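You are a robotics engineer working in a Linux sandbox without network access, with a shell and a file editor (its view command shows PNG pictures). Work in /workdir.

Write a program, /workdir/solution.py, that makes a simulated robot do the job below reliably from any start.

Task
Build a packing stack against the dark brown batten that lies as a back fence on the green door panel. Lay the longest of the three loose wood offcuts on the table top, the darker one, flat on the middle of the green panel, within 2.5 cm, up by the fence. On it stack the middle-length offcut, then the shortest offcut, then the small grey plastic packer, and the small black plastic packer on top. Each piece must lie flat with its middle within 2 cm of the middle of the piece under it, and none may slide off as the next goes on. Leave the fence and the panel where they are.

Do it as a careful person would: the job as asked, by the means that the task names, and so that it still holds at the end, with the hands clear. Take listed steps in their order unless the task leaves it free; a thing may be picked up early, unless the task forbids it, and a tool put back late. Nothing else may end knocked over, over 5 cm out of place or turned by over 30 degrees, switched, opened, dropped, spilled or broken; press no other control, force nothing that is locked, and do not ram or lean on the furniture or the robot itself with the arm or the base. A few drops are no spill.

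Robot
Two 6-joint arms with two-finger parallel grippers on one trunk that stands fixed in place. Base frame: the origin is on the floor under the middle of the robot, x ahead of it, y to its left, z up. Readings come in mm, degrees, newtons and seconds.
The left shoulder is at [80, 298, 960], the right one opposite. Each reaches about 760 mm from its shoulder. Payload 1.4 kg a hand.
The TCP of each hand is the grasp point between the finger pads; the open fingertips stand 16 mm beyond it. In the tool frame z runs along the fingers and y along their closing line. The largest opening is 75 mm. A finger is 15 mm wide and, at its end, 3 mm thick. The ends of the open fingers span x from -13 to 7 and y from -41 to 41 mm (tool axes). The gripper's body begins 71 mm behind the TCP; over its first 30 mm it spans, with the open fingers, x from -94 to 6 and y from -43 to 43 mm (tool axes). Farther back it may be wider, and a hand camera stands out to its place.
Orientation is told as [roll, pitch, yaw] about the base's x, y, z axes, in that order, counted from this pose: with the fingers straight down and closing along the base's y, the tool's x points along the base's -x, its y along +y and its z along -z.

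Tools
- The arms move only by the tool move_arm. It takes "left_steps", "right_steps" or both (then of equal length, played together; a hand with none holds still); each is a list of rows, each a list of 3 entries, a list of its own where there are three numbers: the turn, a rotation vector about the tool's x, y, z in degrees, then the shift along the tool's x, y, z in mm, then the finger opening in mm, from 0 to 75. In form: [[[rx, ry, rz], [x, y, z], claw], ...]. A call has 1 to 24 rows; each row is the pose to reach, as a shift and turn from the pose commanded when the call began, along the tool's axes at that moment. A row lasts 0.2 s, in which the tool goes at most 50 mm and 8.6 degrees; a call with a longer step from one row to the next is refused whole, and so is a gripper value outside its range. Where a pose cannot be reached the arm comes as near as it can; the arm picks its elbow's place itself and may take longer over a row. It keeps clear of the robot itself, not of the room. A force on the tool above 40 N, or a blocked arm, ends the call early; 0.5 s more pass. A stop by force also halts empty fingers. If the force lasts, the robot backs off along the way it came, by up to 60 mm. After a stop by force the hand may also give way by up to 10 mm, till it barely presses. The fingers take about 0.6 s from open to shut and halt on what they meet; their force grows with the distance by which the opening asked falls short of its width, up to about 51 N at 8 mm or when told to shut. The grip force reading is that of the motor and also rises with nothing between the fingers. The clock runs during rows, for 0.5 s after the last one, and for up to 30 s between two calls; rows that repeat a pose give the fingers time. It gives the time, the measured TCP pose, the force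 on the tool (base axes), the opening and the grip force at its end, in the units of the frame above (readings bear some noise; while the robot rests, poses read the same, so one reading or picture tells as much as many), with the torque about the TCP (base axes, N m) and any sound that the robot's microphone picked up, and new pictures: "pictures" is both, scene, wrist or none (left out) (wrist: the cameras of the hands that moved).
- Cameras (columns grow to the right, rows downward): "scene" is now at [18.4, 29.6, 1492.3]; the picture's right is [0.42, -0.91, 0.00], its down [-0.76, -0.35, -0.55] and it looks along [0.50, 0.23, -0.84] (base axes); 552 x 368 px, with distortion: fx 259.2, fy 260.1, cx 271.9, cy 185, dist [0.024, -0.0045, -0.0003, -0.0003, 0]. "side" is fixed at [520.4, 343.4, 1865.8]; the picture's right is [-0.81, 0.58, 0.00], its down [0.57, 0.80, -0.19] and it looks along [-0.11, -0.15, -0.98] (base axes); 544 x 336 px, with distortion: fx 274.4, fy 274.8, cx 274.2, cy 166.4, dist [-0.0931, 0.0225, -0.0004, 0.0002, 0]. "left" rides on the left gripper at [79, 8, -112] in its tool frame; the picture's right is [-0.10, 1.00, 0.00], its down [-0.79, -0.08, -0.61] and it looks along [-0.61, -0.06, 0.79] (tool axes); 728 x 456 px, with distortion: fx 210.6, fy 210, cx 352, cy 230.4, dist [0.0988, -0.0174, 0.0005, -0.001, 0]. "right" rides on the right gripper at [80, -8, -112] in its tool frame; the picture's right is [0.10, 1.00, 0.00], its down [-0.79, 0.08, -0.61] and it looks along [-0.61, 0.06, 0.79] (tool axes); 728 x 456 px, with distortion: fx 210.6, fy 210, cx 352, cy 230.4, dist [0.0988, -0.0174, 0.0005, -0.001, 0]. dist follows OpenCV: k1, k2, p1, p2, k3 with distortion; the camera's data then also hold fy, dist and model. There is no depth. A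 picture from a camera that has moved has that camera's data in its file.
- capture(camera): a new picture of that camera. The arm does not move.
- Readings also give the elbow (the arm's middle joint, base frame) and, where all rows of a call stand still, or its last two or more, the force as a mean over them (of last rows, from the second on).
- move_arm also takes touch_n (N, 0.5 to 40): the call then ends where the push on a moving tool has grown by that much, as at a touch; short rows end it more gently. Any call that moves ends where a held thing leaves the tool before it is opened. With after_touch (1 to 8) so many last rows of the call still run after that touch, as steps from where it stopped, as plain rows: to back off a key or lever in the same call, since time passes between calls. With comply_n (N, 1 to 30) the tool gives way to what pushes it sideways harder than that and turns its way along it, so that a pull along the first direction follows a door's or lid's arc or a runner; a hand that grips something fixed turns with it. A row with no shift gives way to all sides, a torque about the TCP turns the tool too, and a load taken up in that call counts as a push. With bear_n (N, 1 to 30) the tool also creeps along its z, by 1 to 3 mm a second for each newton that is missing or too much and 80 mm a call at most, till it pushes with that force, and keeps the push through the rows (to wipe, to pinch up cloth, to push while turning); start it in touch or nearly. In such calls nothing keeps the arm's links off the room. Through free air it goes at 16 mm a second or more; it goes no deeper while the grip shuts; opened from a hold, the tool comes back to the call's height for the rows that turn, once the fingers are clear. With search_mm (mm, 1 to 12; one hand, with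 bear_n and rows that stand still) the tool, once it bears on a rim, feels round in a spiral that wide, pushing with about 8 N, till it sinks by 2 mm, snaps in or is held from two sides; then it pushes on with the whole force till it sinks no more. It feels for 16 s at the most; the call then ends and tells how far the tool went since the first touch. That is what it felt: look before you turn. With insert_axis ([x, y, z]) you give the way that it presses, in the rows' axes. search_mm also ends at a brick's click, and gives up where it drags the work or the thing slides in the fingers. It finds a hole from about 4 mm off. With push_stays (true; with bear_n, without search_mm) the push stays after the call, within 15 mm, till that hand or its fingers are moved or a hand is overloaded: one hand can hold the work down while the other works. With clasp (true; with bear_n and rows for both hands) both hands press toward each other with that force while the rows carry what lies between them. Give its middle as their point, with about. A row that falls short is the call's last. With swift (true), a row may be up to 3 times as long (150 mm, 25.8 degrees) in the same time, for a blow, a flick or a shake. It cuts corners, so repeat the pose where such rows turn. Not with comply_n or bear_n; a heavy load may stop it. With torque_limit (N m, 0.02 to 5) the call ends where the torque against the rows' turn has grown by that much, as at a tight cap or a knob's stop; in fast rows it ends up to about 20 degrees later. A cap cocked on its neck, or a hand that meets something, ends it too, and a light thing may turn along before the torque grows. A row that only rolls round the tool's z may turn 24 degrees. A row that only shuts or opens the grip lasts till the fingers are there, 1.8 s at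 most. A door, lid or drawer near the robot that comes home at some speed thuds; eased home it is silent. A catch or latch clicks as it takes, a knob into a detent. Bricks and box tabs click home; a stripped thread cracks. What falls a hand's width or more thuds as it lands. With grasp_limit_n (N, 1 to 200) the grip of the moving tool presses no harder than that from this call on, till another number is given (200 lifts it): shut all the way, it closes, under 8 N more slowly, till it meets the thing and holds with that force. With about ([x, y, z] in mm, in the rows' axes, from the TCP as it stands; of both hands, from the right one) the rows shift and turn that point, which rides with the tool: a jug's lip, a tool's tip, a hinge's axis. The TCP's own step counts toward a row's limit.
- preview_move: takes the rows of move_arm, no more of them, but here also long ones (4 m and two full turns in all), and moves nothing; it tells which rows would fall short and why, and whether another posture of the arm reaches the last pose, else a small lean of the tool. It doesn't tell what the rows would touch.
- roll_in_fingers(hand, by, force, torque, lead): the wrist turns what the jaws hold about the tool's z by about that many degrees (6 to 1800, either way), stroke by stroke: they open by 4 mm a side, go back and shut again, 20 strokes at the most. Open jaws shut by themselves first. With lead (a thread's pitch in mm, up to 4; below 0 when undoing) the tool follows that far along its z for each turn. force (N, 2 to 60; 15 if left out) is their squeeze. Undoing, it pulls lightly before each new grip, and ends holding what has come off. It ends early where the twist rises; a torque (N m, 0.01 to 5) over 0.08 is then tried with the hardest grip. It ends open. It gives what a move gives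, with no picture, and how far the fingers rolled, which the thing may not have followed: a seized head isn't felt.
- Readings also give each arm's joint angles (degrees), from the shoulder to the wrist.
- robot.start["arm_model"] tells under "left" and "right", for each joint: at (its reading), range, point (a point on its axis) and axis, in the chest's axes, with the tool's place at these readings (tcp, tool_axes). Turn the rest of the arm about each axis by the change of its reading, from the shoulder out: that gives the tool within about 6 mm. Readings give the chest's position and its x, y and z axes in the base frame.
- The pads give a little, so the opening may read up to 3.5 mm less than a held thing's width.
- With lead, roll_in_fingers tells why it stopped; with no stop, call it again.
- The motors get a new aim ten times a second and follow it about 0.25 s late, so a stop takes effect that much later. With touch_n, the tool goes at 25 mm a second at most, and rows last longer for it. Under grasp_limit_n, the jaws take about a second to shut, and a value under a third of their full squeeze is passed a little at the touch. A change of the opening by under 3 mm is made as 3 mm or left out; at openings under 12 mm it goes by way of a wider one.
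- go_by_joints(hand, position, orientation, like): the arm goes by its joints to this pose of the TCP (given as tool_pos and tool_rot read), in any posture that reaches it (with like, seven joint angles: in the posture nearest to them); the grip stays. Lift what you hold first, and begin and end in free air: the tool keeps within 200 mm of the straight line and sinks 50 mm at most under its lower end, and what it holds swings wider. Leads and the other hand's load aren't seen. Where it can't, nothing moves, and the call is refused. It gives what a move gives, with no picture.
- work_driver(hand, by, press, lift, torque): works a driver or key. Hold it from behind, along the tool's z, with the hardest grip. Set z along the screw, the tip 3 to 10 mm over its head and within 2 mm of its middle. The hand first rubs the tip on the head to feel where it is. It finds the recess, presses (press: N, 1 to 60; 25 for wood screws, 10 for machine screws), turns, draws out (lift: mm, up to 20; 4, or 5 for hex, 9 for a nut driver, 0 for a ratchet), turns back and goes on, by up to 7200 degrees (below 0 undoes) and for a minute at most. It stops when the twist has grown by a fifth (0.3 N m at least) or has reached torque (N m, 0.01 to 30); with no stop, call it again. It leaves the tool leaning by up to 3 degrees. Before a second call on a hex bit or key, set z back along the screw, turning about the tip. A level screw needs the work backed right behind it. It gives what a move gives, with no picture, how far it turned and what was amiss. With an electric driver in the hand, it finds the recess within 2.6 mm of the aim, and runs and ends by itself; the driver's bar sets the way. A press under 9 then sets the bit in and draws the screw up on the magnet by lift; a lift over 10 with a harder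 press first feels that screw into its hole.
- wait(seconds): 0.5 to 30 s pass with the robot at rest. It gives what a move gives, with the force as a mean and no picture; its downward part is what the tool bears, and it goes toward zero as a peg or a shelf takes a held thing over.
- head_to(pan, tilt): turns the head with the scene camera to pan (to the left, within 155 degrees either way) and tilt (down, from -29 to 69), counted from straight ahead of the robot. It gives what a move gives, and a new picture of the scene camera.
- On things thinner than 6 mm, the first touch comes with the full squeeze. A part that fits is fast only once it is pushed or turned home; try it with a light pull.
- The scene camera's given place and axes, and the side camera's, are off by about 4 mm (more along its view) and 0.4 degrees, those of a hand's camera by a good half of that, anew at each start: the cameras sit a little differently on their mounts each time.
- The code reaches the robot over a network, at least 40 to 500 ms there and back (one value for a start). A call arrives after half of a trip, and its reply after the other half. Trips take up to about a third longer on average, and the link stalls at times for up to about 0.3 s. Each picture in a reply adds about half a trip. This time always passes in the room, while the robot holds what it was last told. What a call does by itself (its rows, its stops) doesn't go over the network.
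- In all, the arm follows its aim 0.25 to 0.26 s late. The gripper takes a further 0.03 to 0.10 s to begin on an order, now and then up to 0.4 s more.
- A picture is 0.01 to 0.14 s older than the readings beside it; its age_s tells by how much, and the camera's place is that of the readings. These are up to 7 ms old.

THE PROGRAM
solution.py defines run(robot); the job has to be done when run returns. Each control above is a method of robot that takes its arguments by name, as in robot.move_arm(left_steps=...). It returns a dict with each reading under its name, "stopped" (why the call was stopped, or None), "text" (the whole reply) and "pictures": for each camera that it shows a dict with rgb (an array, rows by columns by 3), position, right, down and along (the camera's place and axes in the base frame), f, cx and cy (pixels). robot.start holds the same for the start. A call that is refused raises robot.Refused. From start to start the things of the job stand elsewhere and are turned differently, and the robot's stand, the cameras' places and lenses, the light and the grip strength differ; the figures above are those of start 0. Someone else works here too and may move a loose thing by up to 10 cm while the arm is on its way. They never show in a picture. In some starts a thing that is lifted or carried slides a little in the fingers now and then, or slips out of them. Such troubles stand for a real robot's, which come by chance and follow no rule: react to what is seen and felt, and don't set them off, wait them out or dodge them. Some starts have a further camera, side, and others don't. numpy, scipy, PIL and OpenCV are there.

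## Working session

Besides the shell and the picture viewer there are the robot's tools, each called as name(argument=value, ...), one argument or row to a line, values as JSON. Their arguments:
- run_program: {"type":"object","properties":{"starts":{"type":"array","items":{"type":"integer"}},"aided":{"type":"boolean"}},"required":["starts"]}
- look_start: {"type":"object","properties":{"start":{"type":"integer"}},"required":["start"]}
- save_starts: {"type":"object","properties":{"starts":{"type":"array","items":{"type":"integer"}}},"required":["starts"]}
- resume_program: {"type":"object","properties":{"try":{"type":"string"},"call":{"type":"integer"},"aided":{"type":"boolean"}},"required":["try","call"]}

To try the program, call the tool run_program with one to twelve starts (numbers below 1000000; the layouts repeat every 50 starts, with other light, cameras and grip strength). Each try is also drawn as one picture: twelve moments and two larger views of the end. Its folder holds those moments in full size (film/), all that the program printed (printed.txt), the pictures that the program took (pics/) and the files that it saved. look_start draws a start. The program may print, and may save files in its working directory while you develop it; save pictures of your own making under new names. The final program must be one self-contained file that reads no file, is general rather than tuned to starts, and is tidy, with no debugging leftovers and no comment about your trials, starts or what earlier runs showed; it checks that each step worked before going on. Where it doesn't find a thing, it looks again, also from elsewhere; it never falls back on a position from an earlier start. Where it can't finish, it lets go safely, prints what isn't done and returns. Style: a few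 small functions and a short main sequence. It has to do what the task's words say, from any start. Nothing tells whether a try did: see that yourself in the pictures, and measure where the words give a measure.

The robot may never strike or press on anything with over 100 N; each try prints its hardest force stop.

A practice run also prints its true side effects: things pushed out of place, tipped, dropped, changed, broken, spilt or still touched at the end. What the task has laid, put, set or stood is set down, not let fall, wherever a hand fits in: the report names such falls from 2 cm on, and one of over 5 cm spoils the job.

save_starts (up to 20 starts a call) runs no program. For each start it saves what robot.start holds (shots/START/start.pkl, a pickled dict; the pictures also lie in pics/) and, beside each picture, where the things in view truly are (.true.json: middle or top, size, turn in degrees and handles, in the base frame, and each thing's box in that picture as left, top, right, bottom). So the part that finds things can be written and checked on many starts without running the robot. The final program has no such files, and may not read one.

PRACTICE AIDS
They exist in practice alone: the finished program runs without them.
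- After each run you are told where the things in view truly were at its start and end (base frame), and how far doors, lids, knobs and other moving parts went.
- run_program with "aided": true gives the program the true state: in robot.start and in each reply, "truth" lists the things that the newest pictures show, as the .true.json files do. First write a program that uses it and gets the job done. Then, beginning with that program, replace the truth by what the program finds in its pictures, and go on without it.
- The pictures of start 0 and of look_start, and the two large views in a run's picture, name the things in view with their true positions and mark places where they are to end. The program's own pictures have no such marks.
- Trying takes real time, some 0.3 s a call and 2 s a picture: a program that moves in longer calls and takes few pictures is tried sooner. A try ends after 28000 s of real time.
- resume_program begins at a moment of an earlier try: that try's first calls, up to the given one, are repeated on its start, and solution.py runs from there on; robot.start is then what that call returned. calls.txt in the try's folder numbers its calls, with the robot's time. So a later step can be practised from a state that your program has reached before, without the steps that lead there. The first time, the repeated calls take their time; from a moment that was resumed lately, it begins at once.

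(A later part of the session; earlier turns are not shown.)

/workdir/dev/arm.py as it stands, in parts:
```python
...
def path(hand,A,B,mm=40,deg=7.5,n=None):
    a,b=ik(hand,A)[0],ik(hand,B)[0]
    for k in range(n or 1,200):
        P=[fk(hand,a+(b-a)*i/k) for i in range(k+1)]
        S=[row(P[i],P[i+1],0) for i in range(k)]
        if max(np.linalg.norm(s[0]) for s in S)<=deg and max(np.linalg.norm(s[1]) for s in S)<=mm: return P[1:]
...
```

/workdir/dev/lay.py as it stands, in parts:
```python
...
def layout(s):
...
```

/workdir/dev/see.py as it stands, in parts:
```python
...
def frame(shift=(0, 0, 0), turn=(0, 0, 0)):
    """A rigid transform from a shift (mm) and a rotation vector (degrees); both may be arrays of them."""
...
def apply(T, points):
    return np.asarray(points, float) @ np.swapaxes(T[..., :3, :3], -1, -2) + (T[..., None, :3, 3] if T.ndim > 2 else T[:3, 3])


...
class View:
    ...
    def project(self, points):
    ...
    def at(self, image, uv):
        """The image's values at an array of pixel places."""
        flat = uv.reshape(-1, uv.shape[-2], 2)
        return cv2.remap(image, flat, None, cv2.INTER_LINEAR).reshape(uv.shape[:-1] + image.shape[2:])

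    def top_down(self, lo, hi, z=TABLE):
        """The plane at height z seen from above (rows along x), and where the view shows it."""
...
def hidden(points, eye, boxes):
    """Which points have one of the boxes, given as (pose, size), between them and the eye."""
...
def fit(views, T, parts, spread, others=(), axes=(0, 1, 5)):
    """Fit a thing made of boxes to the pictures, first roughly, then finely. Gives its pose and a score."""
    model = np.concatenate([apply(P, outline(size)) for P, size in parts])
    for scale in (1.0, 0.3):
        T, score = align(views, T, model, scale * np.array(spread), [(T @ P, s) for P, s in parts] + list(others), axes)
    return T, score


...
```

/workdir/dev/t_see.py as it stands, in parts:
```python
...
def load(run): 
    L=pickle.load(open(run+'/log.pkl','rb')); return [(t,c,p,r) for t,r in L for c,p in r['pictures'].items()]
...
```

```bash
cd /workdir && cat dev/see.py && cat dev/t_find.py && cat dev/t_see.py && cat dev/lay.py && cat dev/exp3.py
```

```text
import copy

import cv2
import numpy as np
from scipy.ndimage import grey_closing, map_coordinates
from scipy.spatial.transform import Rotation as Rot

TABLE = 800.0
PANEL, FENCE, FENCE_Y = (296, 176, 16), (300, 42, 35), 61
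SIZES = {"long offcut": (200, 42, 19), "middle offcut": (170, 42, 19), "short offcut": (140, 42, 19),
         "grey packer": (74, 36, 10), "black packer": (74, 36, 10)}
RES, MARGIN = 2.0, 60.0
BENCH = (650, 1250)
FINGER_EDGES = [((-6.5, 37.5, 11.5), (-25.5, 37.5, -10.5)), ((3.5, 43.3, 11.5), (3.5, 45.7, -4.5)), ((3.5, 46.5, -7.5), (3.5, 56, -31.5))]
RNG = np.random.default_rng(0)


def frame(shift=(0, 0, 0), turn=(0, 0, 0)):
    """A rigid transform from a shift (mm) and a rotation vector (degrees); both may be arrays of them."""
    shift, turn = np.broadcast_arrays(np.asarray(shift, float), np.asarray(turn, float))
    T = np.zeros(shift.shape[:-1] + (4, 4))
    T[..., :3, :3] = Rot.from_rotvec(turn.reshape(-1, 3), degrees=True).as_matrix().reshape(shift.shape + (3,))
    T[..., :3, 3], T[..., 3, 3] = shift, 1
    return T


def apply(T, points):
    return np.asarray(points, float) @ np.swapaxes(T[..., :3, :3], -1, -2) + (T[..., None, :3, 3] if T.ndim > 2 else T[:3, 3])


def heading(T):
    return np.degrees(np.arctan2(T[1, 0], T[0, 0]))


inv = np.linalg.inv


def climb(score, spread, n=240, rounds=10):
    """Maximise a vectorised score around zero by the cross-entropy method."""
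    mean, cov = np.zeros(len(spread)), np.diag(np.square(spread, dtype=float))
    best = mean
    for _ in range(rounds):
        x = RNG.multivariate_normal(mean, cov, n)
        x[0] = best
        s = score(x)
        elite = x[np.argsort(-s)[:n // 12]]
        best, step, mean = elite[0], elite - mean, elite.mean(0)
        cov = 0.25 * cov + 0.52 * np.cov(elite.T) + 0.23 * step.T @ step / len(elite)
    return best, s.max()


class View:
    def __init__(self, picture):
        self.T = frame(picture["position"])
        self.T[:3, :3] = Rot.from_matrix(np.transpose([picture[k] for k in ("right", "down", "along")])).as_matrix()
        self.f = np.array([picture["f"], picture.get("fy", picture["f"])])
        self.c = np.array([picture["cx"], picture["cy"]])
        self.dist = np.array(picture.get("dist", np.zeros(5)), float)
        self.rgb = np.ascontiguousarray(picture["rgb"])
        self.log = np.log(cv2.GaussianBlur(self.rgb.astype(np.float32), (0, 0), 0.7) + 12)
        self.clear = np.ones(self.rgb.shape[:2], np.float32)

    def project(self, points):
        q = (points - self.T[:3, 3]) @ self.T[:3, :3]
        x, y = (q[..., k] / np.maximum(q[..., 2], 1e-3) for k in (0, 1))
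        r = np.minimum(x * x + y * y, 3.5)
        k1, k2, p1, p2, k3 = self.dist
        g = 1 + r * (k1 + r * (k2 + r * k3))
        uv = np.stack([x * g + 2 * p1 * x * y + p2 * (r + 2 * x * x), y * g + p1 * (r + 2 * y * y) + 2 * p2 * x * y], -1)
        return np.where(r[..., None] < 3.5, uv * self.f + self.c, -99).astype(np.float32)

    def at(self, image, uv):
        """The image's values at an array of pixel places."""
        flat = uv.reshape(-1, uv.shape[-2], 2)
        return cv2.remap(image, flat, None, cv2.INTER_LINEAR).reshape(uv.shape[:-1] + image.shape[2:])

    def top_down(self, lo, hi, z=TABLE):
        """The plane at height z seen from above (rows along x), and where the view shows it."""
        x, y = np.meshgrid(np.arange(lo[0], hi[0], RES), np.arange(lo[1], hi[1], RES), indexing="ij")
        points = np.stack([x, y, np.full_like(x, z)], -1)
        uv = self.project(points)
        steep = np.linalg.norm(points - self.T[:3, 3], axis=-1) < 3 * (self.T[2, 3] - z)
        return self.at(self.log, uv), (self.at(self.clear, uv) > 0.99) & steep


def hull_mask(view, points, image, grow=3):
    uv = view.project(points).reshape(-1, 2)
    uv = uv[uv[:, 0] != -99]
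    if len(uv) > 2:
        hull = cv2.convexHull(np.rint(uv).astype(np.int32))
        cv2.fillConvexPoly(image, hull, 0)
        cv2.polylines(image, [hull], True, 0, 2 * grow)


def outline(size, count=24):
    """Points along the twelve edges of a box: (edge, point, xyz)."""
    corners = np.array([[a, b, c] for a in (-.5, .5) for b in (-.5, .5) for c in (-.5, .5)]) * size
    pairs = [(i, j) for i in range(8) for j in range(i) if i ^ j in (1, 2, 4)]
    t = np.linspace(0.04, 0.96, count)[:, None]
    return np.array([corners[i] + t * (corners[j] - corners[i]) for i, j in pairs])


def hidden(points, eye, boxes):
    """Which points have one of the boxes, given as (pose, size), between them and the eye."""
    out = np.zeros(points.shape[:-1], bool)
    for T, size in boxes:
        a, e, half = apply(inv(T), points), apply(inv(T), eye), np.array(size) / 2 - 0.3
        near, far = np.sort([(half - a) / (e - a + 1e-9), (-half - a) / (e - a + 1e-9)], axis=0)
        out |= np.maximum(near.max(-1), 0) < np.minimum(far.min(-1), 1)
    return out


def edge_score(view, edges, weight):
    """Strength of the picture's steps across projected edges (candidate, edge, point, xyz), edge by edge."""
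    uv = view.project(edges)
    along = np.gradient(uv, axis=-2)
    normal = along[..., ::-1] * np.float32([1, -1]) / (np.linalg.norm(along, axis=-1, keepdims=True) + 1e-6)
    step = (view.at(view.log, uv + normal) - view.at(view.log, uv - normal)) * weight[..., None]
    parts = step.reshape(step.shape[:-2] + (2, -1, 3)).sum(-2)
    count = weight.reshape(len(weight), 2, -1).sum(-1)
    size = np.linalg.norm(parts, axis=-1) / (count + 1)
    return (np.log1p(size / 0.06) * count).sum(-1) / (weight.sum(-1) + 1e-6)


def align(views, T, model, spread, solids=(), axes=(0, 1, 5)):
    """Move a set of edges along the given axes of its frame till they lie on the pictures' edges."""
    terms = []
    for view in views:
        points = apply(T, model)
        uv = view.project(points)
        seen = (view.at(view.clear, uv) > 0.99) & ~hidden(points, view.T[:3, 3], solids)
        length = (np.linalg.norm(np.diff(uv, axis=1), axis=-1) * (seen[:, 1:] & seen[:, :-1])).sum(1)
        keep = (seen.sum(1) > 5) & (length > 4)
        if keep.any():
            terms.append((view, model[keep], np.float32(seen[keep]), np.sqrt(length[keep])))
    if not terms:
        return T, 0.0

    def poses(x):
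        step = np.zeros((len(x), 6))
        step[:, axes] = x
        return T @ frame(step[:, :3], step[:, 3:])

    def score(x):
        P = poses(x)
        total = sum(edge_score(view, apply(P, edges.reshape(-1, 3)).reshape((len(x),) + edges.shape), seen) @ weight
                    for view, edges, seen, weight in terms)
        return total / sum(term[3].sum() for term in terms) - 0.002 * ((x / spread) ** 2).sum(1)

    x, top = climb(score, spread)
    return poses(x[None])[0], top


def fit(views, T, parts, spread, others=(), axes=(0, 1, 5)):
    """Fit a thing made of boxes to the pictures, first roughly, then finely. Gives its pose and a score."""
    model = np.concatenate([apply(P, outline(size)) for P, size in parts])
    for scale in (1.0, 0.3):
        T, score = align(views, T, model, scale * np.array(spread), [(T @ P, s) for P, s in parts] + list(others), axes)
    return T, score


PANEL_PARTS = [(frame(), PANEL), (frame([0, FENCE_Y, (PANEL[2] + FENCE[2]) / 2]), FENCE)]


def find_panel(view):
    lo, hi = np.array([130.0, -700]), np.array([1000.0, 700])
    image, _ = view.top_down(lo, hi, TABLE + PANEL[2])
    green = cv2.blur(image[..., 1] - image[..., 0], (3, 3))
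    green = cv2.morphologyEx(np.uint8(green > max(np.sort(green.ravel())[-3000] - 0.12, -0.08)), cv2.MORPH_OPEN, np.ones((9, 9)))
    _, labels, stats, _ = cv2.connectedComponentsWithStats(green)
    if len(stats) < 2:
        return None
    middle, sides, angle = cv2.minAreaRect(np.float32(np.argwhere(labels == 1 + stats[1:, 4].argmax()) * RES + lo))
    angle += 90 * (sides[0] < sides[1])
    guesses = [frame([*middle, TABLE + PANEL[2] / 2], [0, 0, angle + turn]) @ frame([0, (PANEL[1] - min(sides)) / 2, 0]) for turn in (0, 180)]
    top = np.array([[x, FENCE_Y, PANEL[2] / 2 + FENCE[2]] for x in range(-130, 131, 10)])
    T = min(guesses, key=lambda G: np.median(view.at(view.log, view.project(apply(G, top)[None])).mean(-1)))
    return fit([view], T, PANEL_PARTS, [5, 5, 2])


def mask_boxes(view, boxes):
    """A copy of the view in which the boxes' silhouettes are marked as not clear."""
    view = copy.copy(view)
    view.clear = view.clear.copy()
    for T, size in boxes:
        hull_mask(view, apply(T, outline(size)), view.clear)
    return view


def mask_hand(view, tool, opening):
    """Mark the gripper's own fingers and body in a hand camera's view."""
    for side in (1, -1):
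        tip = outline((14, 6, 1)) + [-1, side * (opening / 2 + 3), 15]
        root = outline((55, 26, 1)) + [-17, side * (opening / 2 + 12), -62]
        hull_mask(view, apply(tool, [tip, root]), view.clear)
    hull_mask(view, apply(tool, outline((104, 100, 45)) + [-42, 0, -82]), view.clear)
    hull_mask(view, apply(tool, outline((70, 70, 90)) + [-40, 0, -135]), view.clear)


def find_mount(views):
    """Where a hand's camera sits in the tool frame, from its views (posed in that frame) of the open fingers."""
    edges = np.array([np.linspace(a, b, 24) * [1, side, 1] for side in (1, -1) for a, b in FINGER_EDGES])
    return inv(align(views, frame(), edges, [2.2, 2.0, 2.2], axes=(0, 1, 2))[0])


def find_bench(view, panel):
    """The bench top's near left corner: at the pale front edge and where the wood gives way to the wall."""
    lo = np.array([100.0, -600])
    image, shown = view.top_down(lo, (900, 900))
    warm = np.ma.array(image[..., 0] - image[..., 2], mask=~shown)
    i, j = ((panel[:2, 3] - lo) / RES).astype(int)
    profile = np.ma.median(warm[:, max(j - 240, 0):j + 240], axis=1).filled(0)
    front = np.argmax((grey_closing(profile, 21) - profile)[:i - 15]) + 3
    profile = np.ma.median(warm[front + 15:front + 240], axis=0).filled(0)
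    left = j + 100 + np.argmax(np.convolve(profile, np.repeat([-1, 1], 20), "same")[j + 100:-30])
    return lo + RES * np.array([front, left])


class Bench:
    """The bench top as the head saw it: its bounds, and its grain as a map for placing the hands' pictures."""

    def __init__(self, view, panel):
        view = mask_boxes(view, [(panel @ P, size) for P, size in PANEL_PARTS])
        front, left = find_bench(view, panel)
        self.lo, self.hi = np.array([front, left - BENCH[1]]), np.array([front + BENCH[0], left])
        self.head = view
        self.remap([])

    def remap(self, boxes):
        self.map, self.mapped = self.grain(mask_boxes(self.head, boxes))

    def grain(self, view):
        """The fine pattern of the bare wood in a view, from above, and where there is such wood."""
        image, shown = view.top_down(self.lo - MARGIN, self.hi + MARGIN)
        warm = cv2.blur(image[..., 0] - image[..., 2], (3, 3))
        wood = np.uint8((warm > 0.6 * np.percentile(warm[shown], 75)) & (image.mean(-1) > np.median(image[shown]) - 0.8))
        wood = cv2.erode(cv2.morphologyEx(wood, cv2.MORPH_CLOSE, np.ones((17, 17))), np.ones((3, 3))) * shown
        k = int(MARGIN / RES)
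        wood = np.pad(np.float32(wood[k:-k, k:-k]), k)
        pattern = np.dstack([image.mean(-1), 1.5 * (image[..., 0] - image[..., 2])]) * wood[..., None]
        fine, broad = (cv2.GaussianBlur(pattern, (0, 0), s) / (cv2.GaussianBlur(wood, (0, 0), s)[..., None] + 1e-3) for s in (0.9, 4))
        return np.tanh((fine - broad) * wood[..., None] / 0.04), wood

    def register(self, view, pivot, reach, spread, h=14):
        """Correct a view's pose so that patches of its grain match the map. Gives the mean match."""
        grain, wood = self.grain(view)
        both = cv2.blur(wood * self.mapped, (2 * h, 2 * h))
        cells = [(i, j) for i in range(h + reach, wood.shape[0] - h - reach, h) for j in range(h + reach, wood.shape[1] - h - reach, h)
                 if both[i, j] > 0.45]
        if len(cells) < 12:
            return 0.0
        g = h + reach
        match = np.array([cv2.matchTemplate(self.map[i - g:i + g, j - g:j + g], grain[i - h:i + h, j - h:j + h], cv2.TM_CCOEFF_NORMED)
                          for i, j in cells]).clip(0) ** 2
        points = np.c_[self.lo - MARGIN + RES * (np.array(cells) - 0.5), np.full(len(cells), TABLE)]

        def change(x):
            return frame(pivot) @ frame(x[:3], x[3:]) @ frame(-pivot)

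        def drift(x):
            eye, ends = apply(change(x), view.T[:3, 3]), apply(change(x), points)
            return (eye + (ends - eye) * (TABLE - eye[2]) / (ends - eye)[:, 2:] - points)[:, :2] / RES

        slope = np.array([drift(0.1 * e) * 10 for e in np.eye(6)])

        def score(x):
            rows, cols = np.einsum("ck,kpa->acp", x, slope) + reach
            index = np.broadcast_to(np.arange(len(cells)), rows.shape)
            return map_coordinates(match, [index, rows, cols], order=1).sum(1) - 0.05 * ((x / spread) ** 2).sum(1)

        x, top = climb(score, spread, 60 * reach + 120, 12)
        view.T = change(x) @ view.T
        return top / len(cells)


def scan(views, size, level, lo, hi, yaws):
    """Score every place and yaw of a box's top face by the edges around it; gives the best yaw and score per place."""
    maps = [view.top_down(lo, hi, level + size[2]) for view in views]
    shape = maps[0][1].shape
    side = int(np.hypot(*shape))
    length, width = (2 * int(round(s / RES / 2)) for s in size[:2])
    scores = []
    for yaw in yaws:
        M = cv2.getRotationMatrix2D((shape[1] / 2, shape[0] / 2), 90 - yaw, 1) + [[0, 0, (side - shape[1]) / 2], [0, 0, (side - shape[0]) / 2]]
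        sums, counts = np.zeros((2, 2, side, side), np.float32)
        for image, shown in maps:
            image, shown = cv2.warpAffine(image, M, (side, side)), cv2.erode(cv2.warpAffine(np.float32(shown), M, (side, side)), np.ones((3, 3)))
            for k, (dx, dy, window) in enumerate([(0, 1, (length // 3 | 1, 1)), (1, 0, (1, width - 3))]):
                step = cv2.blur(cv2.Sobel(image, -1, dx, dy, ksize=1) * shown[..., None], window)
                sums[k] += np.log1p(np.sqrt((step * step) @ np.ones(3, np.float32)) / 0.06)
                counts[k] += cv2.blur(shown, window)
        along, across = sums / (counts + 0.3)
        along = cv2.dilate(along, np.ones((2, 1)))
        along = (along + np.roll(along, length // 3, 1) + np.roll(along, -(length // 3), 1)) / 3
        score = (np.roll(along, width // 2, 0) * np.roll(along, -width // 2, 0) * np.roll(across, length // 2, 1) * np.roll(across, -length // 2, 1)) ** 0.25
        scores.append(cv2.warpAffine(score, M, shape[::-1], flags=cv2.WARP_INVERSE_MAP | cv2.INTER_LINEAR))
    return np.array(yaws)[np.argmax(scores, 0)], np.max(scores, 0)


def candidates(views, size, level, lo, hi, others=(), count=4, yaws=np.arange(0, 180, 5)):
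    """The likeliest poses of a box lying on the given level between lo and hi, with their scores."""
    pad = size[0] / 2 + 10
    yaw, score = scan([mask_boxes(v, others) for v in views], size, level, lo - pad, hi + pad, yaws)
    k = int(pad / RES)
    yaw, score = yaw[k:-k, k:-k], score[k:-k, k:-k].copy()
    found = []
    for _ in range(count):
        i, j = np.unravel_index(score.argmax(), score.shape)
        T = frame([*(lo - pad + RES * np.array([i + k, j + k])), level + size[2] / 2], [0, 0, yaw[i, j]])
        found.append((*fit(views, T, [(frame(), size)], [3, 2, 2], others), score[i, j]))
        cv2.circle(score, (int(j), int(i)), 9, 0, -1)
    return sorted(found, key=lambda f: -f[1])
from t_see import *; from arm import read; import time
from multiprocessing import Pool
cv2.setNumThreads(1)
def prep(run):
    D=load(run); s=int(run.split('start')[-1]);tr=layout(s)
    head=View([p for t,c,p,r in D if t=='head'][-1])
    panel,sc=find_panel(head); B=Bench(head,panel); views=[head]; out=''
    solids=[(panel@P,sz) for P,sz in PANEL_PARTS]
    for h in('left','right'):
        S=[(View(p),read(r,h)) for t,c,p,r in D if c==h and t.startswith('survey')]
        for v,T in S: v.T=inv(T)@v.T
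        M=find_mount([v for v,T in S]); out+=' %s'%M[:3,3]
        for v,T in S:
            v.T=T@M@v.T; mask_hand(v,T,75); w=mask_boxes(v,solids)
            for reach,sp in ((24,[6,6,5,2.5,2.5,2.5]),(6,[2,2,2,.8,.8,.8]),(3,[1,1,1,.4,.4,.4])): q=B.register(w,T[:3,3],reach,sp)
            v.T=w.T; views.append(v); out+=' %.2f'%q
    return s,tr,views,panel,B,solids,out
def test(run):
    t0=time.time()
    s,tr,views,panel,B,solids,out=prep(run)
    out='%d %s %s %s %.0fs\n'%(s,B.lo,B.hi,out,time.time()-t0)
    pickle.dump((s,tr,views,panel,B,solids),open('/tmp/prep%d.pkl'%s,'wb'))
    off=panel[:2,3]-tr['small door']['centre'][:2]
    for n,size in list(SIZES.items())[:4]:
        C=candidates(views,size,TABLE,B.lo,B.hi-[100,0],solids,count=5)
        out+='   %s:'%size[0]
        for T,sc,s0 in C:
            d={k:np.linalg.norm(T[:2,3]-off-t['centre'][:2]) for k,t in tr.items()}; k=min(d,key=d.get)
            out+=' %.2f/%.2f %s+%d |'%(sc,s0,k[:3],d[k])
        out+='\n'
    return out+'   %.0fs'%(time.time()-t0)
if __name__=='__main__':
    with Pool(2) as P:
        for o in P.imap(test,RUNS): print(o)
from see import *; import pickle,sys,glob
from lay import layout
np.set_printoptions(precision=1,suppress=True,linewidth=200)
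def load(run): 
    L=pickle.load(open(run+'/log.pkl','rb')); return [(t,c,p,r) for t,r in L for c,p in r['pictures'].items()]
RUNS=sorted(glob.glob('/workdir/runs/00[45]_start*'))
if __name__=='__main__':
  for run in RUNS:
    s=int(run.split('start')[-1]);tr=layout(s)
    head=View([p for t,c,p,r in load(run) if t=='head'][-1])
    T,sc=find_panel(head); d=tr['small door']
    print(s,T[:3,3]-d['centre'],'%.1f'%((heading(T)-d['yaw']+180)%360-180),'%.2f'%sc,find_bench(head,T))
import json,glob,pickle,numpy as np
def layout(s):
    th={}
    for f in glob.glob(f'/workdir/shots/{s}/pics/*.true.json'):
        for t in json.load(open(f))['things']:
            th[(t['name'],tuple(t['centre']))]=t
    out={}
    for k in sorted(th):
        n=k[0]
        if n=='packer': n='packer%d'%(1+('packer1' in out))
        out[n]=th[k]
    return out
def start(s): return pickle.load(open(f'/workdir/shots/{s}/start.pkl','rb'))
import sys
def run(robot):
    old=sys.stdout; sys.stdout=open('out.txt','w')
    x=X(robot)
    r=x.go('park',left=fk('left',[5,-35,82,45,0,0]),right=fk('right',[-5,-35,82,45,0,0]))
    r=x.keep('head',robot.head_to(pan=0,tilt=58))
    r=x.keep('head',robot.capture(camera='scene'))
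    x.go('survey1',left=pose([300,270,1070],[0,-20,0]),right=pose([300,-270,1070],[0,-20,0]),pictures='wrist')
    x.go('survey2',left=pose([470,260,1050],[0,-20,0]),right=pose([470,-260,1050],[0,-20,0]),pictures='wrist')
    x.save(); sys.stdout.close(); sys.stdout=old
```

View /workdir/start0/pics/000_scene.png

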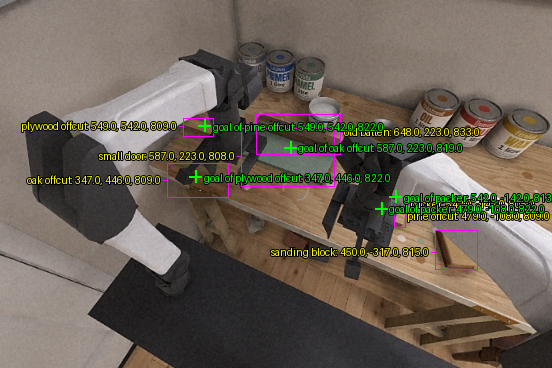

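```bash
cd /workdir && ls runs/004_start0 runs/004_start0/pics v | head -120; cat dev/mont.py; cat dev/cam.py; python3 - <<'E'
import sys; sys.path.insert(0,'dev')
from lay import *
import json
print(json.dumps(layout(0),indent=0)[:3000])
E
```

```text
runs/004_start0:
calls.txt
film
film.png
log.pkl
pics
printed.txt
solution.py

runs/004_start0/pics:
000_left.json
000_left.png
000_right.json
000_right.png
000_scene.json
000_scene.png
000_side.json
000_side.png
003_scene.json
003_scene.png
004_scene.json
004_scene.png
005_scene.json
005_scene.png
006_left.json
006_left.png
006_right.json
006_right.png
007_left.json
007_left.png
007_right.json
007_right.png
008_left.json
008_left.png
008_right.json
008_right.png
010_left.json
010_left.png
010_right.json
010_right.png
012_left.json
012_left.png
012_right.json
012_right.png
013_left.json
013_left.png
013_right.json
013_right.png
018_left.json
018_left.png
018_right.json
018_right.png
019_left.json
019_left.png
019_right.json
019_right.png

v:
a.png
b.png
map.png
import sys,cv2,numpy as np
def mont(files,out,cols=2,scale=1.0,labels=None):
    ims=[cv2.imread(f) if isinstance(f,str) else f for f in files]
    ims=[cv2.resize(i,None,fx=scale,fy=scale,interpolation=cv2.INTER_CUBIC if scale>1 else cv2.INTER_AREA) for i in ims]
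    h=max(i.shape[0] for i in ims);w=max(i.shape[1] for i in ims)
    rows=(len(ims)+cols-1)//cols
    M=np.zeros((rows*h,cols*w,3),np.uint8)
    for k,i in enumerate(ims):
        if labels: cv2.putText(i,str(labels[k]),(4,16),0,0.5,(0,255,255),1)
        M[k//cols*h:k//cols*h+i.shape[0],k%cols*w:k%cols*w+i.shape[1]]=i
    cv2.imwrite(out,M)
if __name__=='__main__':
    mont(sys.argv[4:],sys.argv[1],int(sys.argv[2]),float(sys.argv[3]))
import numpy as np, cv2, pickle
from scipy.spatial.transform import Rotation as Rot
TABLE=800.
class View:
    def __init__(s,p):
        s.rgb=np.ascontiguousarray(p['rgb'])
        s.T=np.eye(4); s.T[:3,:3]=Rot.from_matrix(np.array([p['right'],p['down'],p['along']]).T).as_matrix(); s.T[:3,3]=p['position']
        s.T0=s.T.copy()
        s.f=np.array([p['f'],p.get('fy',p['f'])]); s.c=np.array([p['cx'],p['cy']]); s.dist=np.array(p.get('dist',np.zeros(5)),float)
    def project(s,P,T=None):
        T=s.T if T is None else T
        q=(P-T[:3,3])@T[:3,:3]
        z=np.maximum(q[...,2],1e-3)
        x,y=q[...,0]/z,q[...,1]/z; r=x*x+y*y
        bad=r>3.2; r=np.minimum(r,3.2)
        k1,k2,p1,p2,k3=s.dist
        g=1+r*(k1+r*(k2+r*k3))
        uv=np.stack([x*g+2*p1*x*y+p2*(r+2*x*x),y*g+p1*(r+2*y*y)+2*p2*x*y],-1)*s.f+s.c
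        uv[bad]=-1e4
        return uv
    def ortho(s,lo,hi,res,z=TABLE,img=None):
        X,Y=np.meshgrid(np.arange(lo[0],hi[0],res),np.arange(lo[1],hi[1],res),indexing='ij')
        uv=s.project(np.stack([X,Y,np.full_like(X,z,dtype=float)],-1)).astype(np.float32)
        return cv2.remap(s.rgb if img is None else img,uv[...,0],uv[...,1],cv2.INTER_CUBIC)
def box(c,size,yaw):
    R=Rot.from_euler('z',yaw,degrees=True).as_matrix()
    return np.array([[a,b,d] for a in(-.5,.5) for b in(-.5,.5) for d in(-.5,.5)])*size@R.T+c
EDG=[(i,j) for i in range(8) for j in range(i) if bin(i^j).count('1')==1]
def draw(img,v,C,col=(255,0,255),k=1):
    for i,j in EDG:
        uv=v.project(np.linspace(C[i],C[j],12))
        if (uv>-5000).all(): cv2.polylines(img,[(((uv+.5)*k-.5)*16).astype(np.int32)],False,col,1,cv2.LINE_AA,4)
def views(run):
    L=pickle.load(open(f'/workdir/runs/{run}/log.pkl','rb'))
    return [(t,c,View(p),r) for t,r in L for c,p in r['pictures'].items()]
{
"oak offcut": {
"name": "oak offcut",
"centre": [
347.0,
446.0,
809.0
],
"size": [
200.0,
42.0,
19.0
],
"yaw": -90.0,
"tilt": 0,
"foot_top_z": [
800.0,
819.0
],
"box": [
404,
128,
572,
182
]
},
"old batten": {
"name": "old batten",
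"centre": [
648.0,
223.0,
833.0
],
"size": [
300.0,
42.0,
35.0
],
"yaw": -90.0,
"tilt": 0,
"foot_top_z": [
816.0,
851.0
],
"box": [
297,
281,
415,
312
]
},
"packer1": {
"name": "packer",
"centre": [
542.0,
-142.0,
805.0
],
"size": [
74.0,
36.0,
10.0
],
"yaw": -90.0,
"tilt": 0,
"foot_top_z": [
800.0,
810.0
],
"box": [
148,
263,
198,
281
]
},
"packer2": {
"name": "packer",
"centre": [
652.0,
-86.0,
805.0
],
"size": [
74.0,
36.0,
10.0
],
"yaw": -90.0,
"tilt": 0,
"foot_top_z": [
800.0,
810.0
]
},
"pine offcut": {
"name": "pine offcut",
"centre": [
479.0,
-108.0,
809.0
],
"size": [
140.0,
42.0,
19.0
],
"yaw": -90.0,
"tilt": 0,
"foot_top_z": [
800.0,
819.0
],
"box": [
118,
238,
214,
266
]
},
"plywood offcut": {
"name": "plywood offcut",
"centre": [
549.0,
542.0,
809.0
],
"size": [
170.0,
42.0,
19.0
],
"yaw": -90.0,
"tilt": 0,
"foot_top_z": [
800.0,
819.0
],
"box": [
461,
236,
559,
262
]
},
"sanding block": {
"name": "sanding block",
"centre": [
450.0,
-317.0,
815.0
],
"size": [
102.0,
68.0,
30.0
],
"yaw": -160.0,
"tilt": 0,
"foot_top_z": [
800.0,
830.0
],
"box": [
6,
223,
90,
280
]
},
"small door": {
"name": "small door",
"centre": [
587.0,
223.0,
808.0
],
"size": [
296.0,
176.0,
16.0
],
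"yaw": -90.0,
"tilt": 0,
"foot_top_z": [
800.0,
816.0
],
"box": [
298,
236,
412,
289
]
}
}
```

```bash
cd /workdir && ls runs/005_start1/pics | grep png; python3 dev/mont.py v/a.png 2 1.8 runs/005_start1/pics/003_scene.png runs/005_start2/pics/003_scene.png runs/005_start13/pics/003_scene.png runs/005_start23/pics/003_scene.png; python3 dev/mont.py v/b.png 2 1.3 runs/005_start1/pics/004_left.png runs/005_start1/pics/004_right.png runs/005_start1/pics/005_left.png runs/005_start1/pics/005_right.png
```

```text
000_left.png
000_right.png
000_scene.png
000_side.png
002_scene.png
003_scene.png
004_left.png
004_right.png
005_left.png
005_right.png
```

View /workdir/v/a.png

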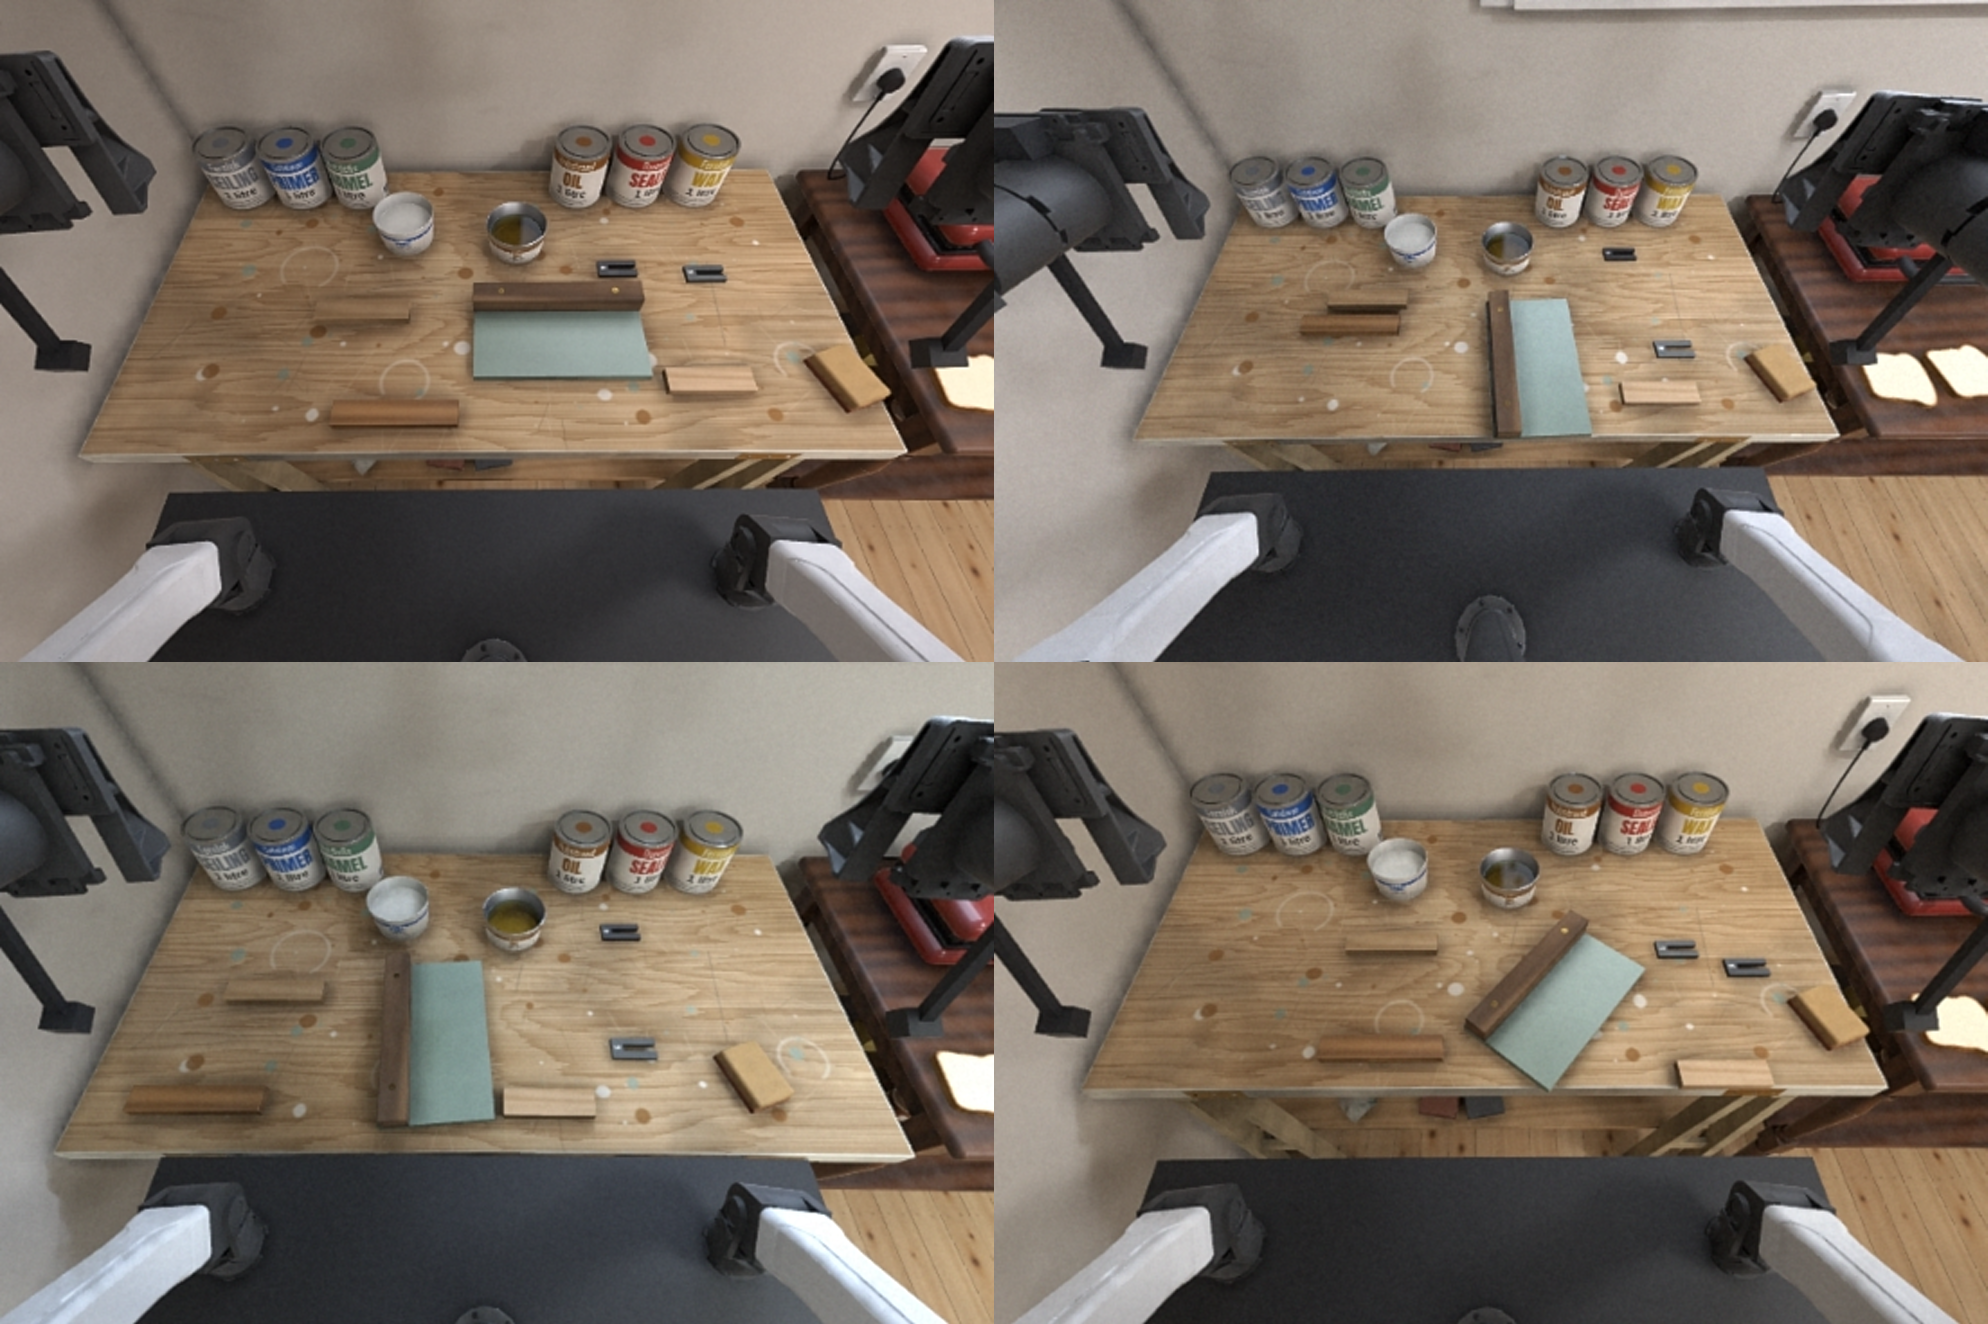

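View /workdir/v/b.png

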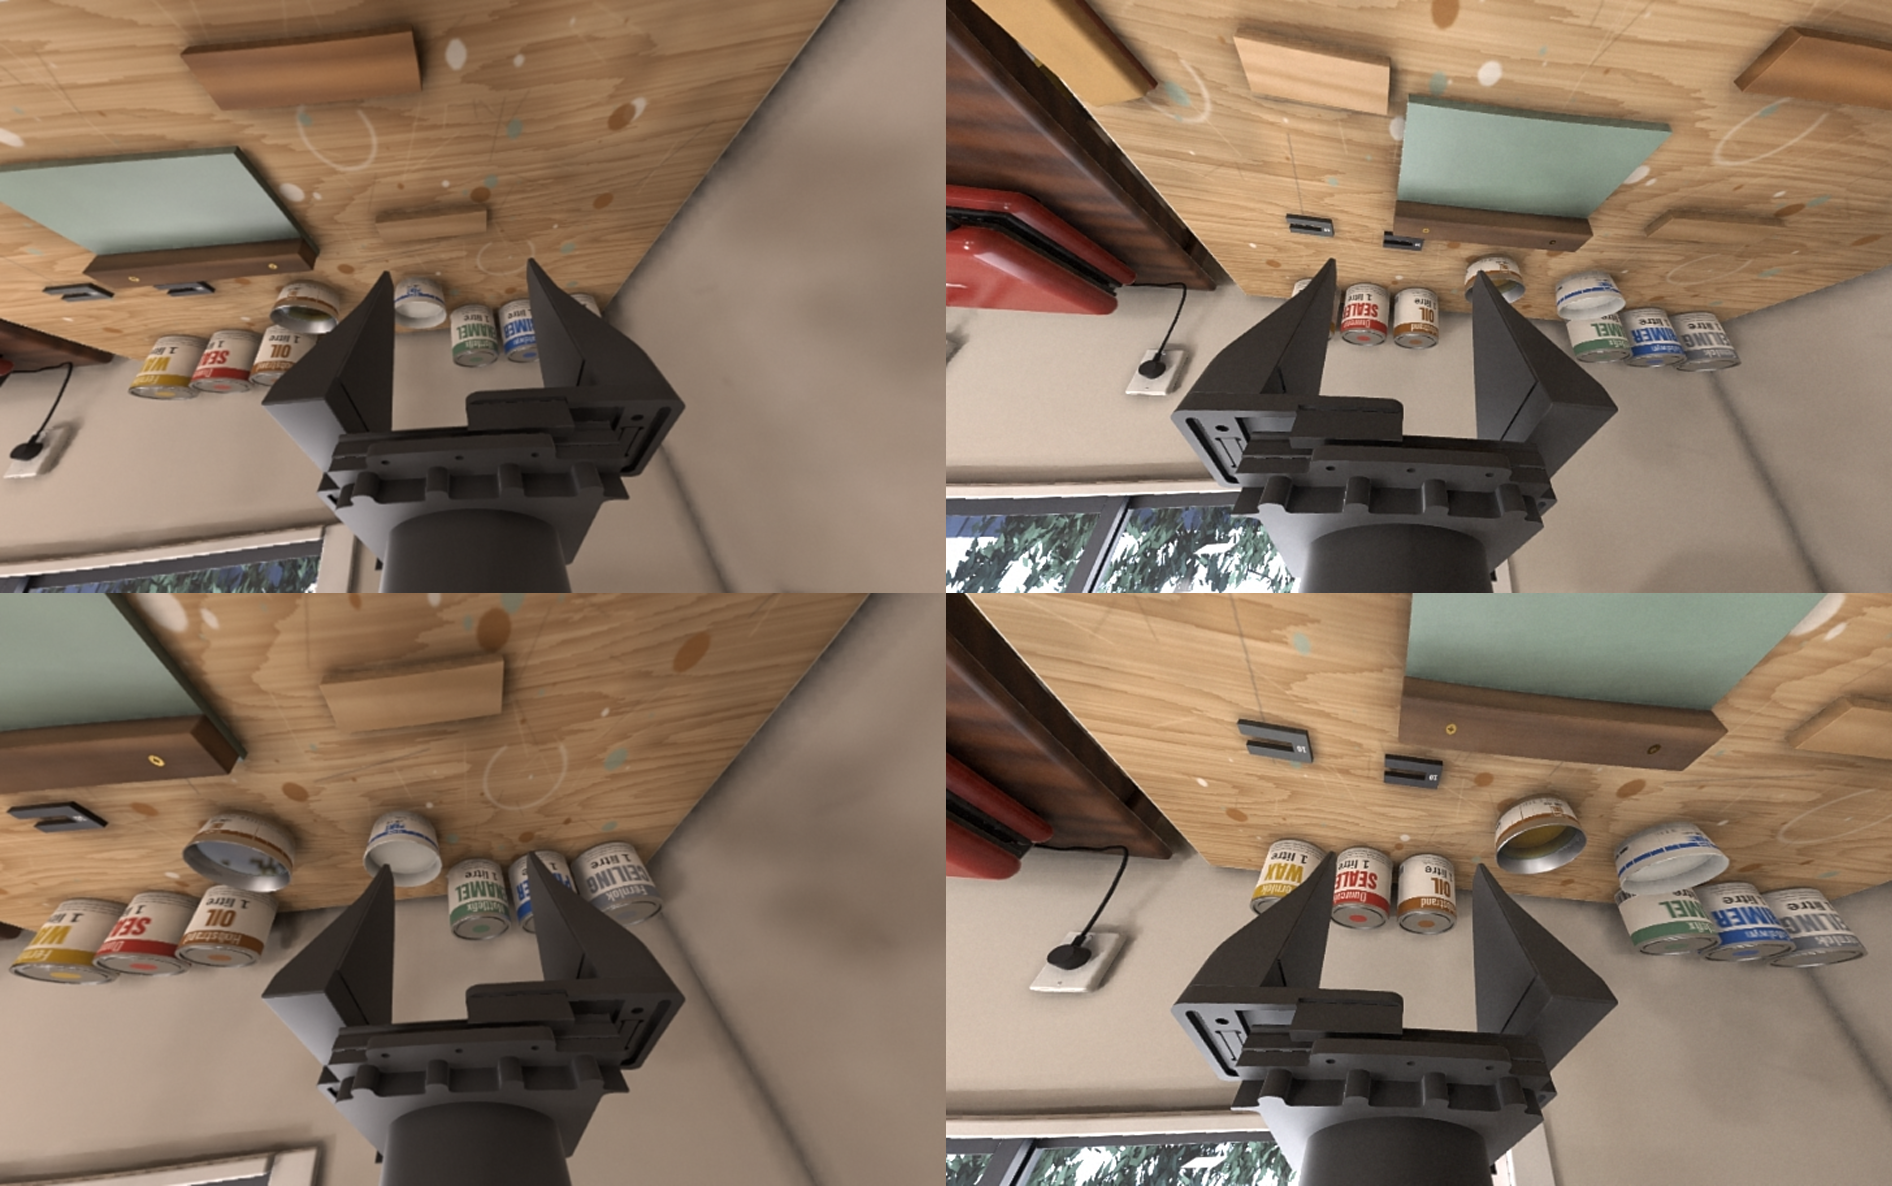

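```bash
cd /workdir/dev && export OMP_NUM_THREADS=1 OPENBLAS_NUM_THREADS=1 && ls /tmp/prep*.pkl && cat > t_col.py <<'E'
from t_see import *
np.set_printoptions(precision=2,suppress=True)
import collections
R=collections.defaultdict(list)
for f in sorted(glob.glob('/tmp/prep*.pkl')):
    s,tr,views,panel,B,solids=pickle.load(open(f,'rb'))
    off=panel[:2,3]-tr['small door']['centre'][:2]
    base=[]
    for v in views:
        im,sh=v.top_down(B.lo,B.hi); base.append(np.median(im[sh],0))
    for n,t in tr.items():
        if n in('small door','old batten'): continue
        T=frame([*(np.array(t['centre'][:2])+off),800+t['size'][2]/2],[0,0,t['yaw']])
        T,sc=fit(views,T,[(frame(),t['size'])],[4,4,2],solids)
        g=np.array([[x,y,.5] for x in np.linspace(-.42,.42,15) for y in (-.33,-.25,.25,.33)])*t['size']
        out=[]
        for k,(v,b) in enumerate(zip(views,base)):
            P=apply(T,g); uv=v.project(P)[None]; ok=(v.at(v.clear,uv)[0]>.99)&~hidden(P,v.T[:3,3],solids)
            if ok.mean()<.7 or np.linalg.norm(T[:3,3]-v.T[:3,3])>3*(v.T[2,3]-800): continue
            c=v.at(v.log,uv)[0][ok]-b
            m=np.median(c,0); out.append([m.mean(),m[0]-m[1],m[1]-m[2],c.mean(1).std()])
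        R[n]+=out
        if n.startswith('packer'): print(s,n,np.array(out)[:,0],end=' | ' if n=='packer1' else '\n')
for n,a in R.items(): a=np.array(a); print(n,len(a),a.mean(0),a.std(0),a.min(0),a.max(0))
E
python3 t_col.py
```

```text
/tmp/prep0.pkl
/tmp/prep1.pkl
/tmp/prep10.pkl
/tmp/prep13.pkl
/tmp/prep19.pkl
/tmp/prep2.pkl
/tmp/prep20.pkl
/tmp/prep23.pkl
/tmp/prep3.pkl
/tmp/prep31.pkl
/tmp/prep5.pkl
/tmp/prep8.pkl
0 packer1 [-0.06  0.09 -0.   -0.42 -0.38] | 0 packer2 [-0.4  -0.27 -0.14 -0.71 -0.76]Traceback (most recent call last):
  File "/workdir/dev/t_col.py", line 13, in <module>
    T=frame([*(np.array(t['centre'][:2])+off),800+t['size'][2]/2],[0,0,t['yaw']])
                                                  ~^^^^^^^^
KeyError: 'size'
```

```bash
cd /workdir/dev && export OMP_NUM_THREADS=1 OPENBLAS_NUM_THREADS=1 && sed -i "s/if n in('small door','old batten'): continue/if n in('small door','old batten') or 'size' not in t: continue/" t_col.py && python3 t_col.py; python3 - <<'E'
from lay import *
import collections
c=collections.Counter()
for s in range(35):
    for n,t in layout(s).items(): c[n,tuple(t.keys())]+=1
print(c)
E
```

```text
0 packer1 [-0.06  0.09 -0.   -0.42 -0.38] | 0 packer2 [-0.4  -0.27 -0.14 -0.71 -0.76]
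1 packer1 [-0.12  0.02 -0.17 -0.1 ] | 1 packer2 [-0.33 -0.17 -0.15 -0.51 -0.45]
10 packer1 [-0.15 -0.11 -0.32 -0.4 ] | 10 packer2 [-0.01 -0.   -0.04 -0.02]
13 packer1 [-0.03 -0.14] | 13 packer2 [-0.33 -0.4  -0.23 -0.58 -0.5 ]
19 packer1 [-0.09  0.04  0.   -0.15] | 19 packer2 [-0.27 -0.21 -0.11 -0.5  -0.39]
2 packer1 [-0.03 -0.03] | 2 packer2 [-0.64 -0.38 -0.21 -0.69 -0.66]
20 packer1 [-0.15 -0.14  0.   -0.33 -0.27] | 20 packer2 [-0.67 -0.41 -0.24 -0.64 -0.79]
23 packer1 [-0.16 -0.3  -0.14 -0.23] | 23 packer2 [-0.05 -0.04 -0.08 -0.06]
3 packer1 [-0.04 -0.04 -0.18 -0.32 -0.3 ] | 3 packer2 [-0.15 -0.16 -0.3  -0.28]
31 packer1 [-0.02 -0.01  0.01 -0.06] | 31 packer2 [-0.23 -0.02 -0.19]
5 packer1 [-0.04  0.06 -0.06 -0.05] | 5 packer2 [-0.27 -0.18 -0.16 -0.54 -0.46]
8 packer1 [ 0.04  0.04 -0.05] | 8 packer2 [-0.32 -0.17 -0.22 -0.61]
oak offcut 35 [-0.35  0.14  0.11  0.06] [0.09 0.03 0.03 0.01] [-0.49  0.09  0.03  0.04] [-0.14  0.21  0.18  0.08]
packer1 46 [-0.12 -0.15 -0.21  0.05] [0.13 0.02 0.02 0.02] [-0.42 -0.18 -0.26  0.01] [ 0.09 -0.1  -0.15  0.1 ]
packer2 54 [-0.32 -0.12 -0.21  0.07] [0.22 0.03 0.03 0.03] [-0.79 -0.18 -0.26  0.01] [-0.   -0.04 -0.13  0.15]
pine offcut 29 [ 0.34  0.01 -0.02  0.02] [0.06 0.02 0.01 0.  ] [ 0.18 -0.02 -0.04  0.01] [0.42 0.06 0.01 0.03]
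plywood offcut 51 [-0.06  0.04  0.05  0.05] [0.07 0.02 0.02 0.04] [-0.21 -0.    0.01  0.02] [0.11 0.11 0.1  0.28]
sanding block 24 [0.22 0.05 0.11 0.02] [0.06 0.02 0.01 0.01] [0.07 0.   0.07 0.01] [0.34 0.1  0.13 0.04]
pot of worktop oil 13 [-0.27 -0.07 -0.16  0.36] [0.18 0.08 0.07 0.06] [-0.51 -0.19 -0.25  0.28] [0.   0.06 0.02 0.48]
paint pot 5 [ 0.2  -0.12 -0.16  0.19] [0.08 0.02 0.01 0.03] [ 0.08 -0.14 -0.17  0.16] [ 0.33 -0.09 -0.15  0.24]
Counter({('oak offcut', ('name', 'centre', 'size', 'yaw', 'tilt', 'foot_top_z', 'box')): 35, ('old batten', ('name', 'centre', 'size', 'yaw', 'tilt', 'foot_top_z', 'box')): 35, ('small door', ('name', 'centre', 'size', 'yaw', 'tilt', 'foot_top_z', 'box')): 35, ('packer1', ('name', 'centre', 'size', 'yaw', 'tilt', 'foot_top_z', 'box')): 34, ('plywood offcut', ('name', 'centre', 'size', 'yaw', 'tilt', 'foot_top_z', 'box')): 34, ('pine offcut', ('name', 'centre', 'size', 'yaw', 'tilt', 'foot_top_z', 'box')): 32, ('packer2', ('name', 'centre', 'size', 'yaw', 'tilt', 'foot_top_z', 'box')): 27, ('sanding block', ('name', 'centre', 'size', 'yaw', 'tilt', 'foot_top_z', 'box')): 23, ('first old screw head', ('name', 'centre', 'moves', 'axis', 'pivot', 'now', 'shut_open', 'box')): 14, ('second old screw head', ('name', 'centre', 'moves', 'axis', 'pivot', 'now', 'shut_open', 'box')): 13, ('pot of worktop oil', ('name', 'centre', 'size', 'yaw', 'tilt', 'foot_top_z', 'box')): 11, ('sanding block', ('name', 'centre', 'size', 'yaw', 'tilt', 'foot_top_z')): 11, ('first old screw head', ('name', 'centre', 'moves', 'axis', 'pivot', 'now', 'shut_open')): 9, ('packer2', ('name', 'centre', 'size', 'yaw', 'tilt', 'foot_top_z')): 8, ('paint pot', ('name', 'centre', 'size', 'yaw', 'tilt', 'foot_top_z', 'box')): 6, ('second old screw head', ('name', 'centre',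 'moves', 'axis', 'pivot', 'now', 'shut_open')): 5, ('pine offcut', ('name', 'centre', 'size', 'yaw', 'tilt', 'foot_top_z')): 3, ('packer1', ('name', 'centre', 'size', 'yaw', 'tilt', 'foot_top_z')): 1, ('pot of worktop oil', ('name', 'centre', 'size', 'yaw', 'tilt', 'foot_top_z')): 1, ('back door lever', ('name', 'centre', 'handles', 'moves', 'axis', 'pivot', 'now', 'shut_open')): 1, ('plywood offcut', ('name', 'centre', 'size', 'yaw', 'tilt', 'foot_top_z')): 1})
```

```bash
cd /workdir/dev && python3 - <<'E'
import json
d=json.load(open('/workdir/shots/10/pics/000_scene.true.json'))
print({k:(v if k!='things' else len(v)) for k,v in d.items()})
E
export OMP_NUM_THREADS=1; cat > t_crop.py <<'E'
from t_see import *
rows=[]
for f in sorted(glob.glob('/tmp/prep*.pkl')):
    s,tr,views,panel,B,solids=pickle.load(open(f,'rb'))
    off=panel[:2,3]-tr['small door']['centre'][:2]
    row=[]
    for n in('packer1','packer2'):
        c=np.array(tr[n]['centre'])+[*off,0]
        for k in (0,3,4):
            v=views[k]; uv=v.project(c[None])[0]; d=np.linalg.norm(c-v.T[:3,3]); z=max((c-v.T[:3,3])@v.T[:3,2],50); w=int(110*v.f[0]/z)
            im=cv2.getRectSubPix(v.rgb,(w,w*2//3),(float(uv[0]),float(uv[1])))
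            im=cv2.resize(im,(150,100),interpolation=cv2.INTER_CUBIC); cv2.putText(im,'%d %s'%(s,n[-1]),(2,12),0,.4,(255,255,0)); row.append(im)
    rows.append(np.hstack(row))
cv2.imwrite('../v/a.png',np.hstack([np.vstack(rows[:6]),np.vstack(rows[6:])])[...,::-1])
E
python3 t_crop.py
```

```text
{'time_s': 0.0, 'things': 10}
```

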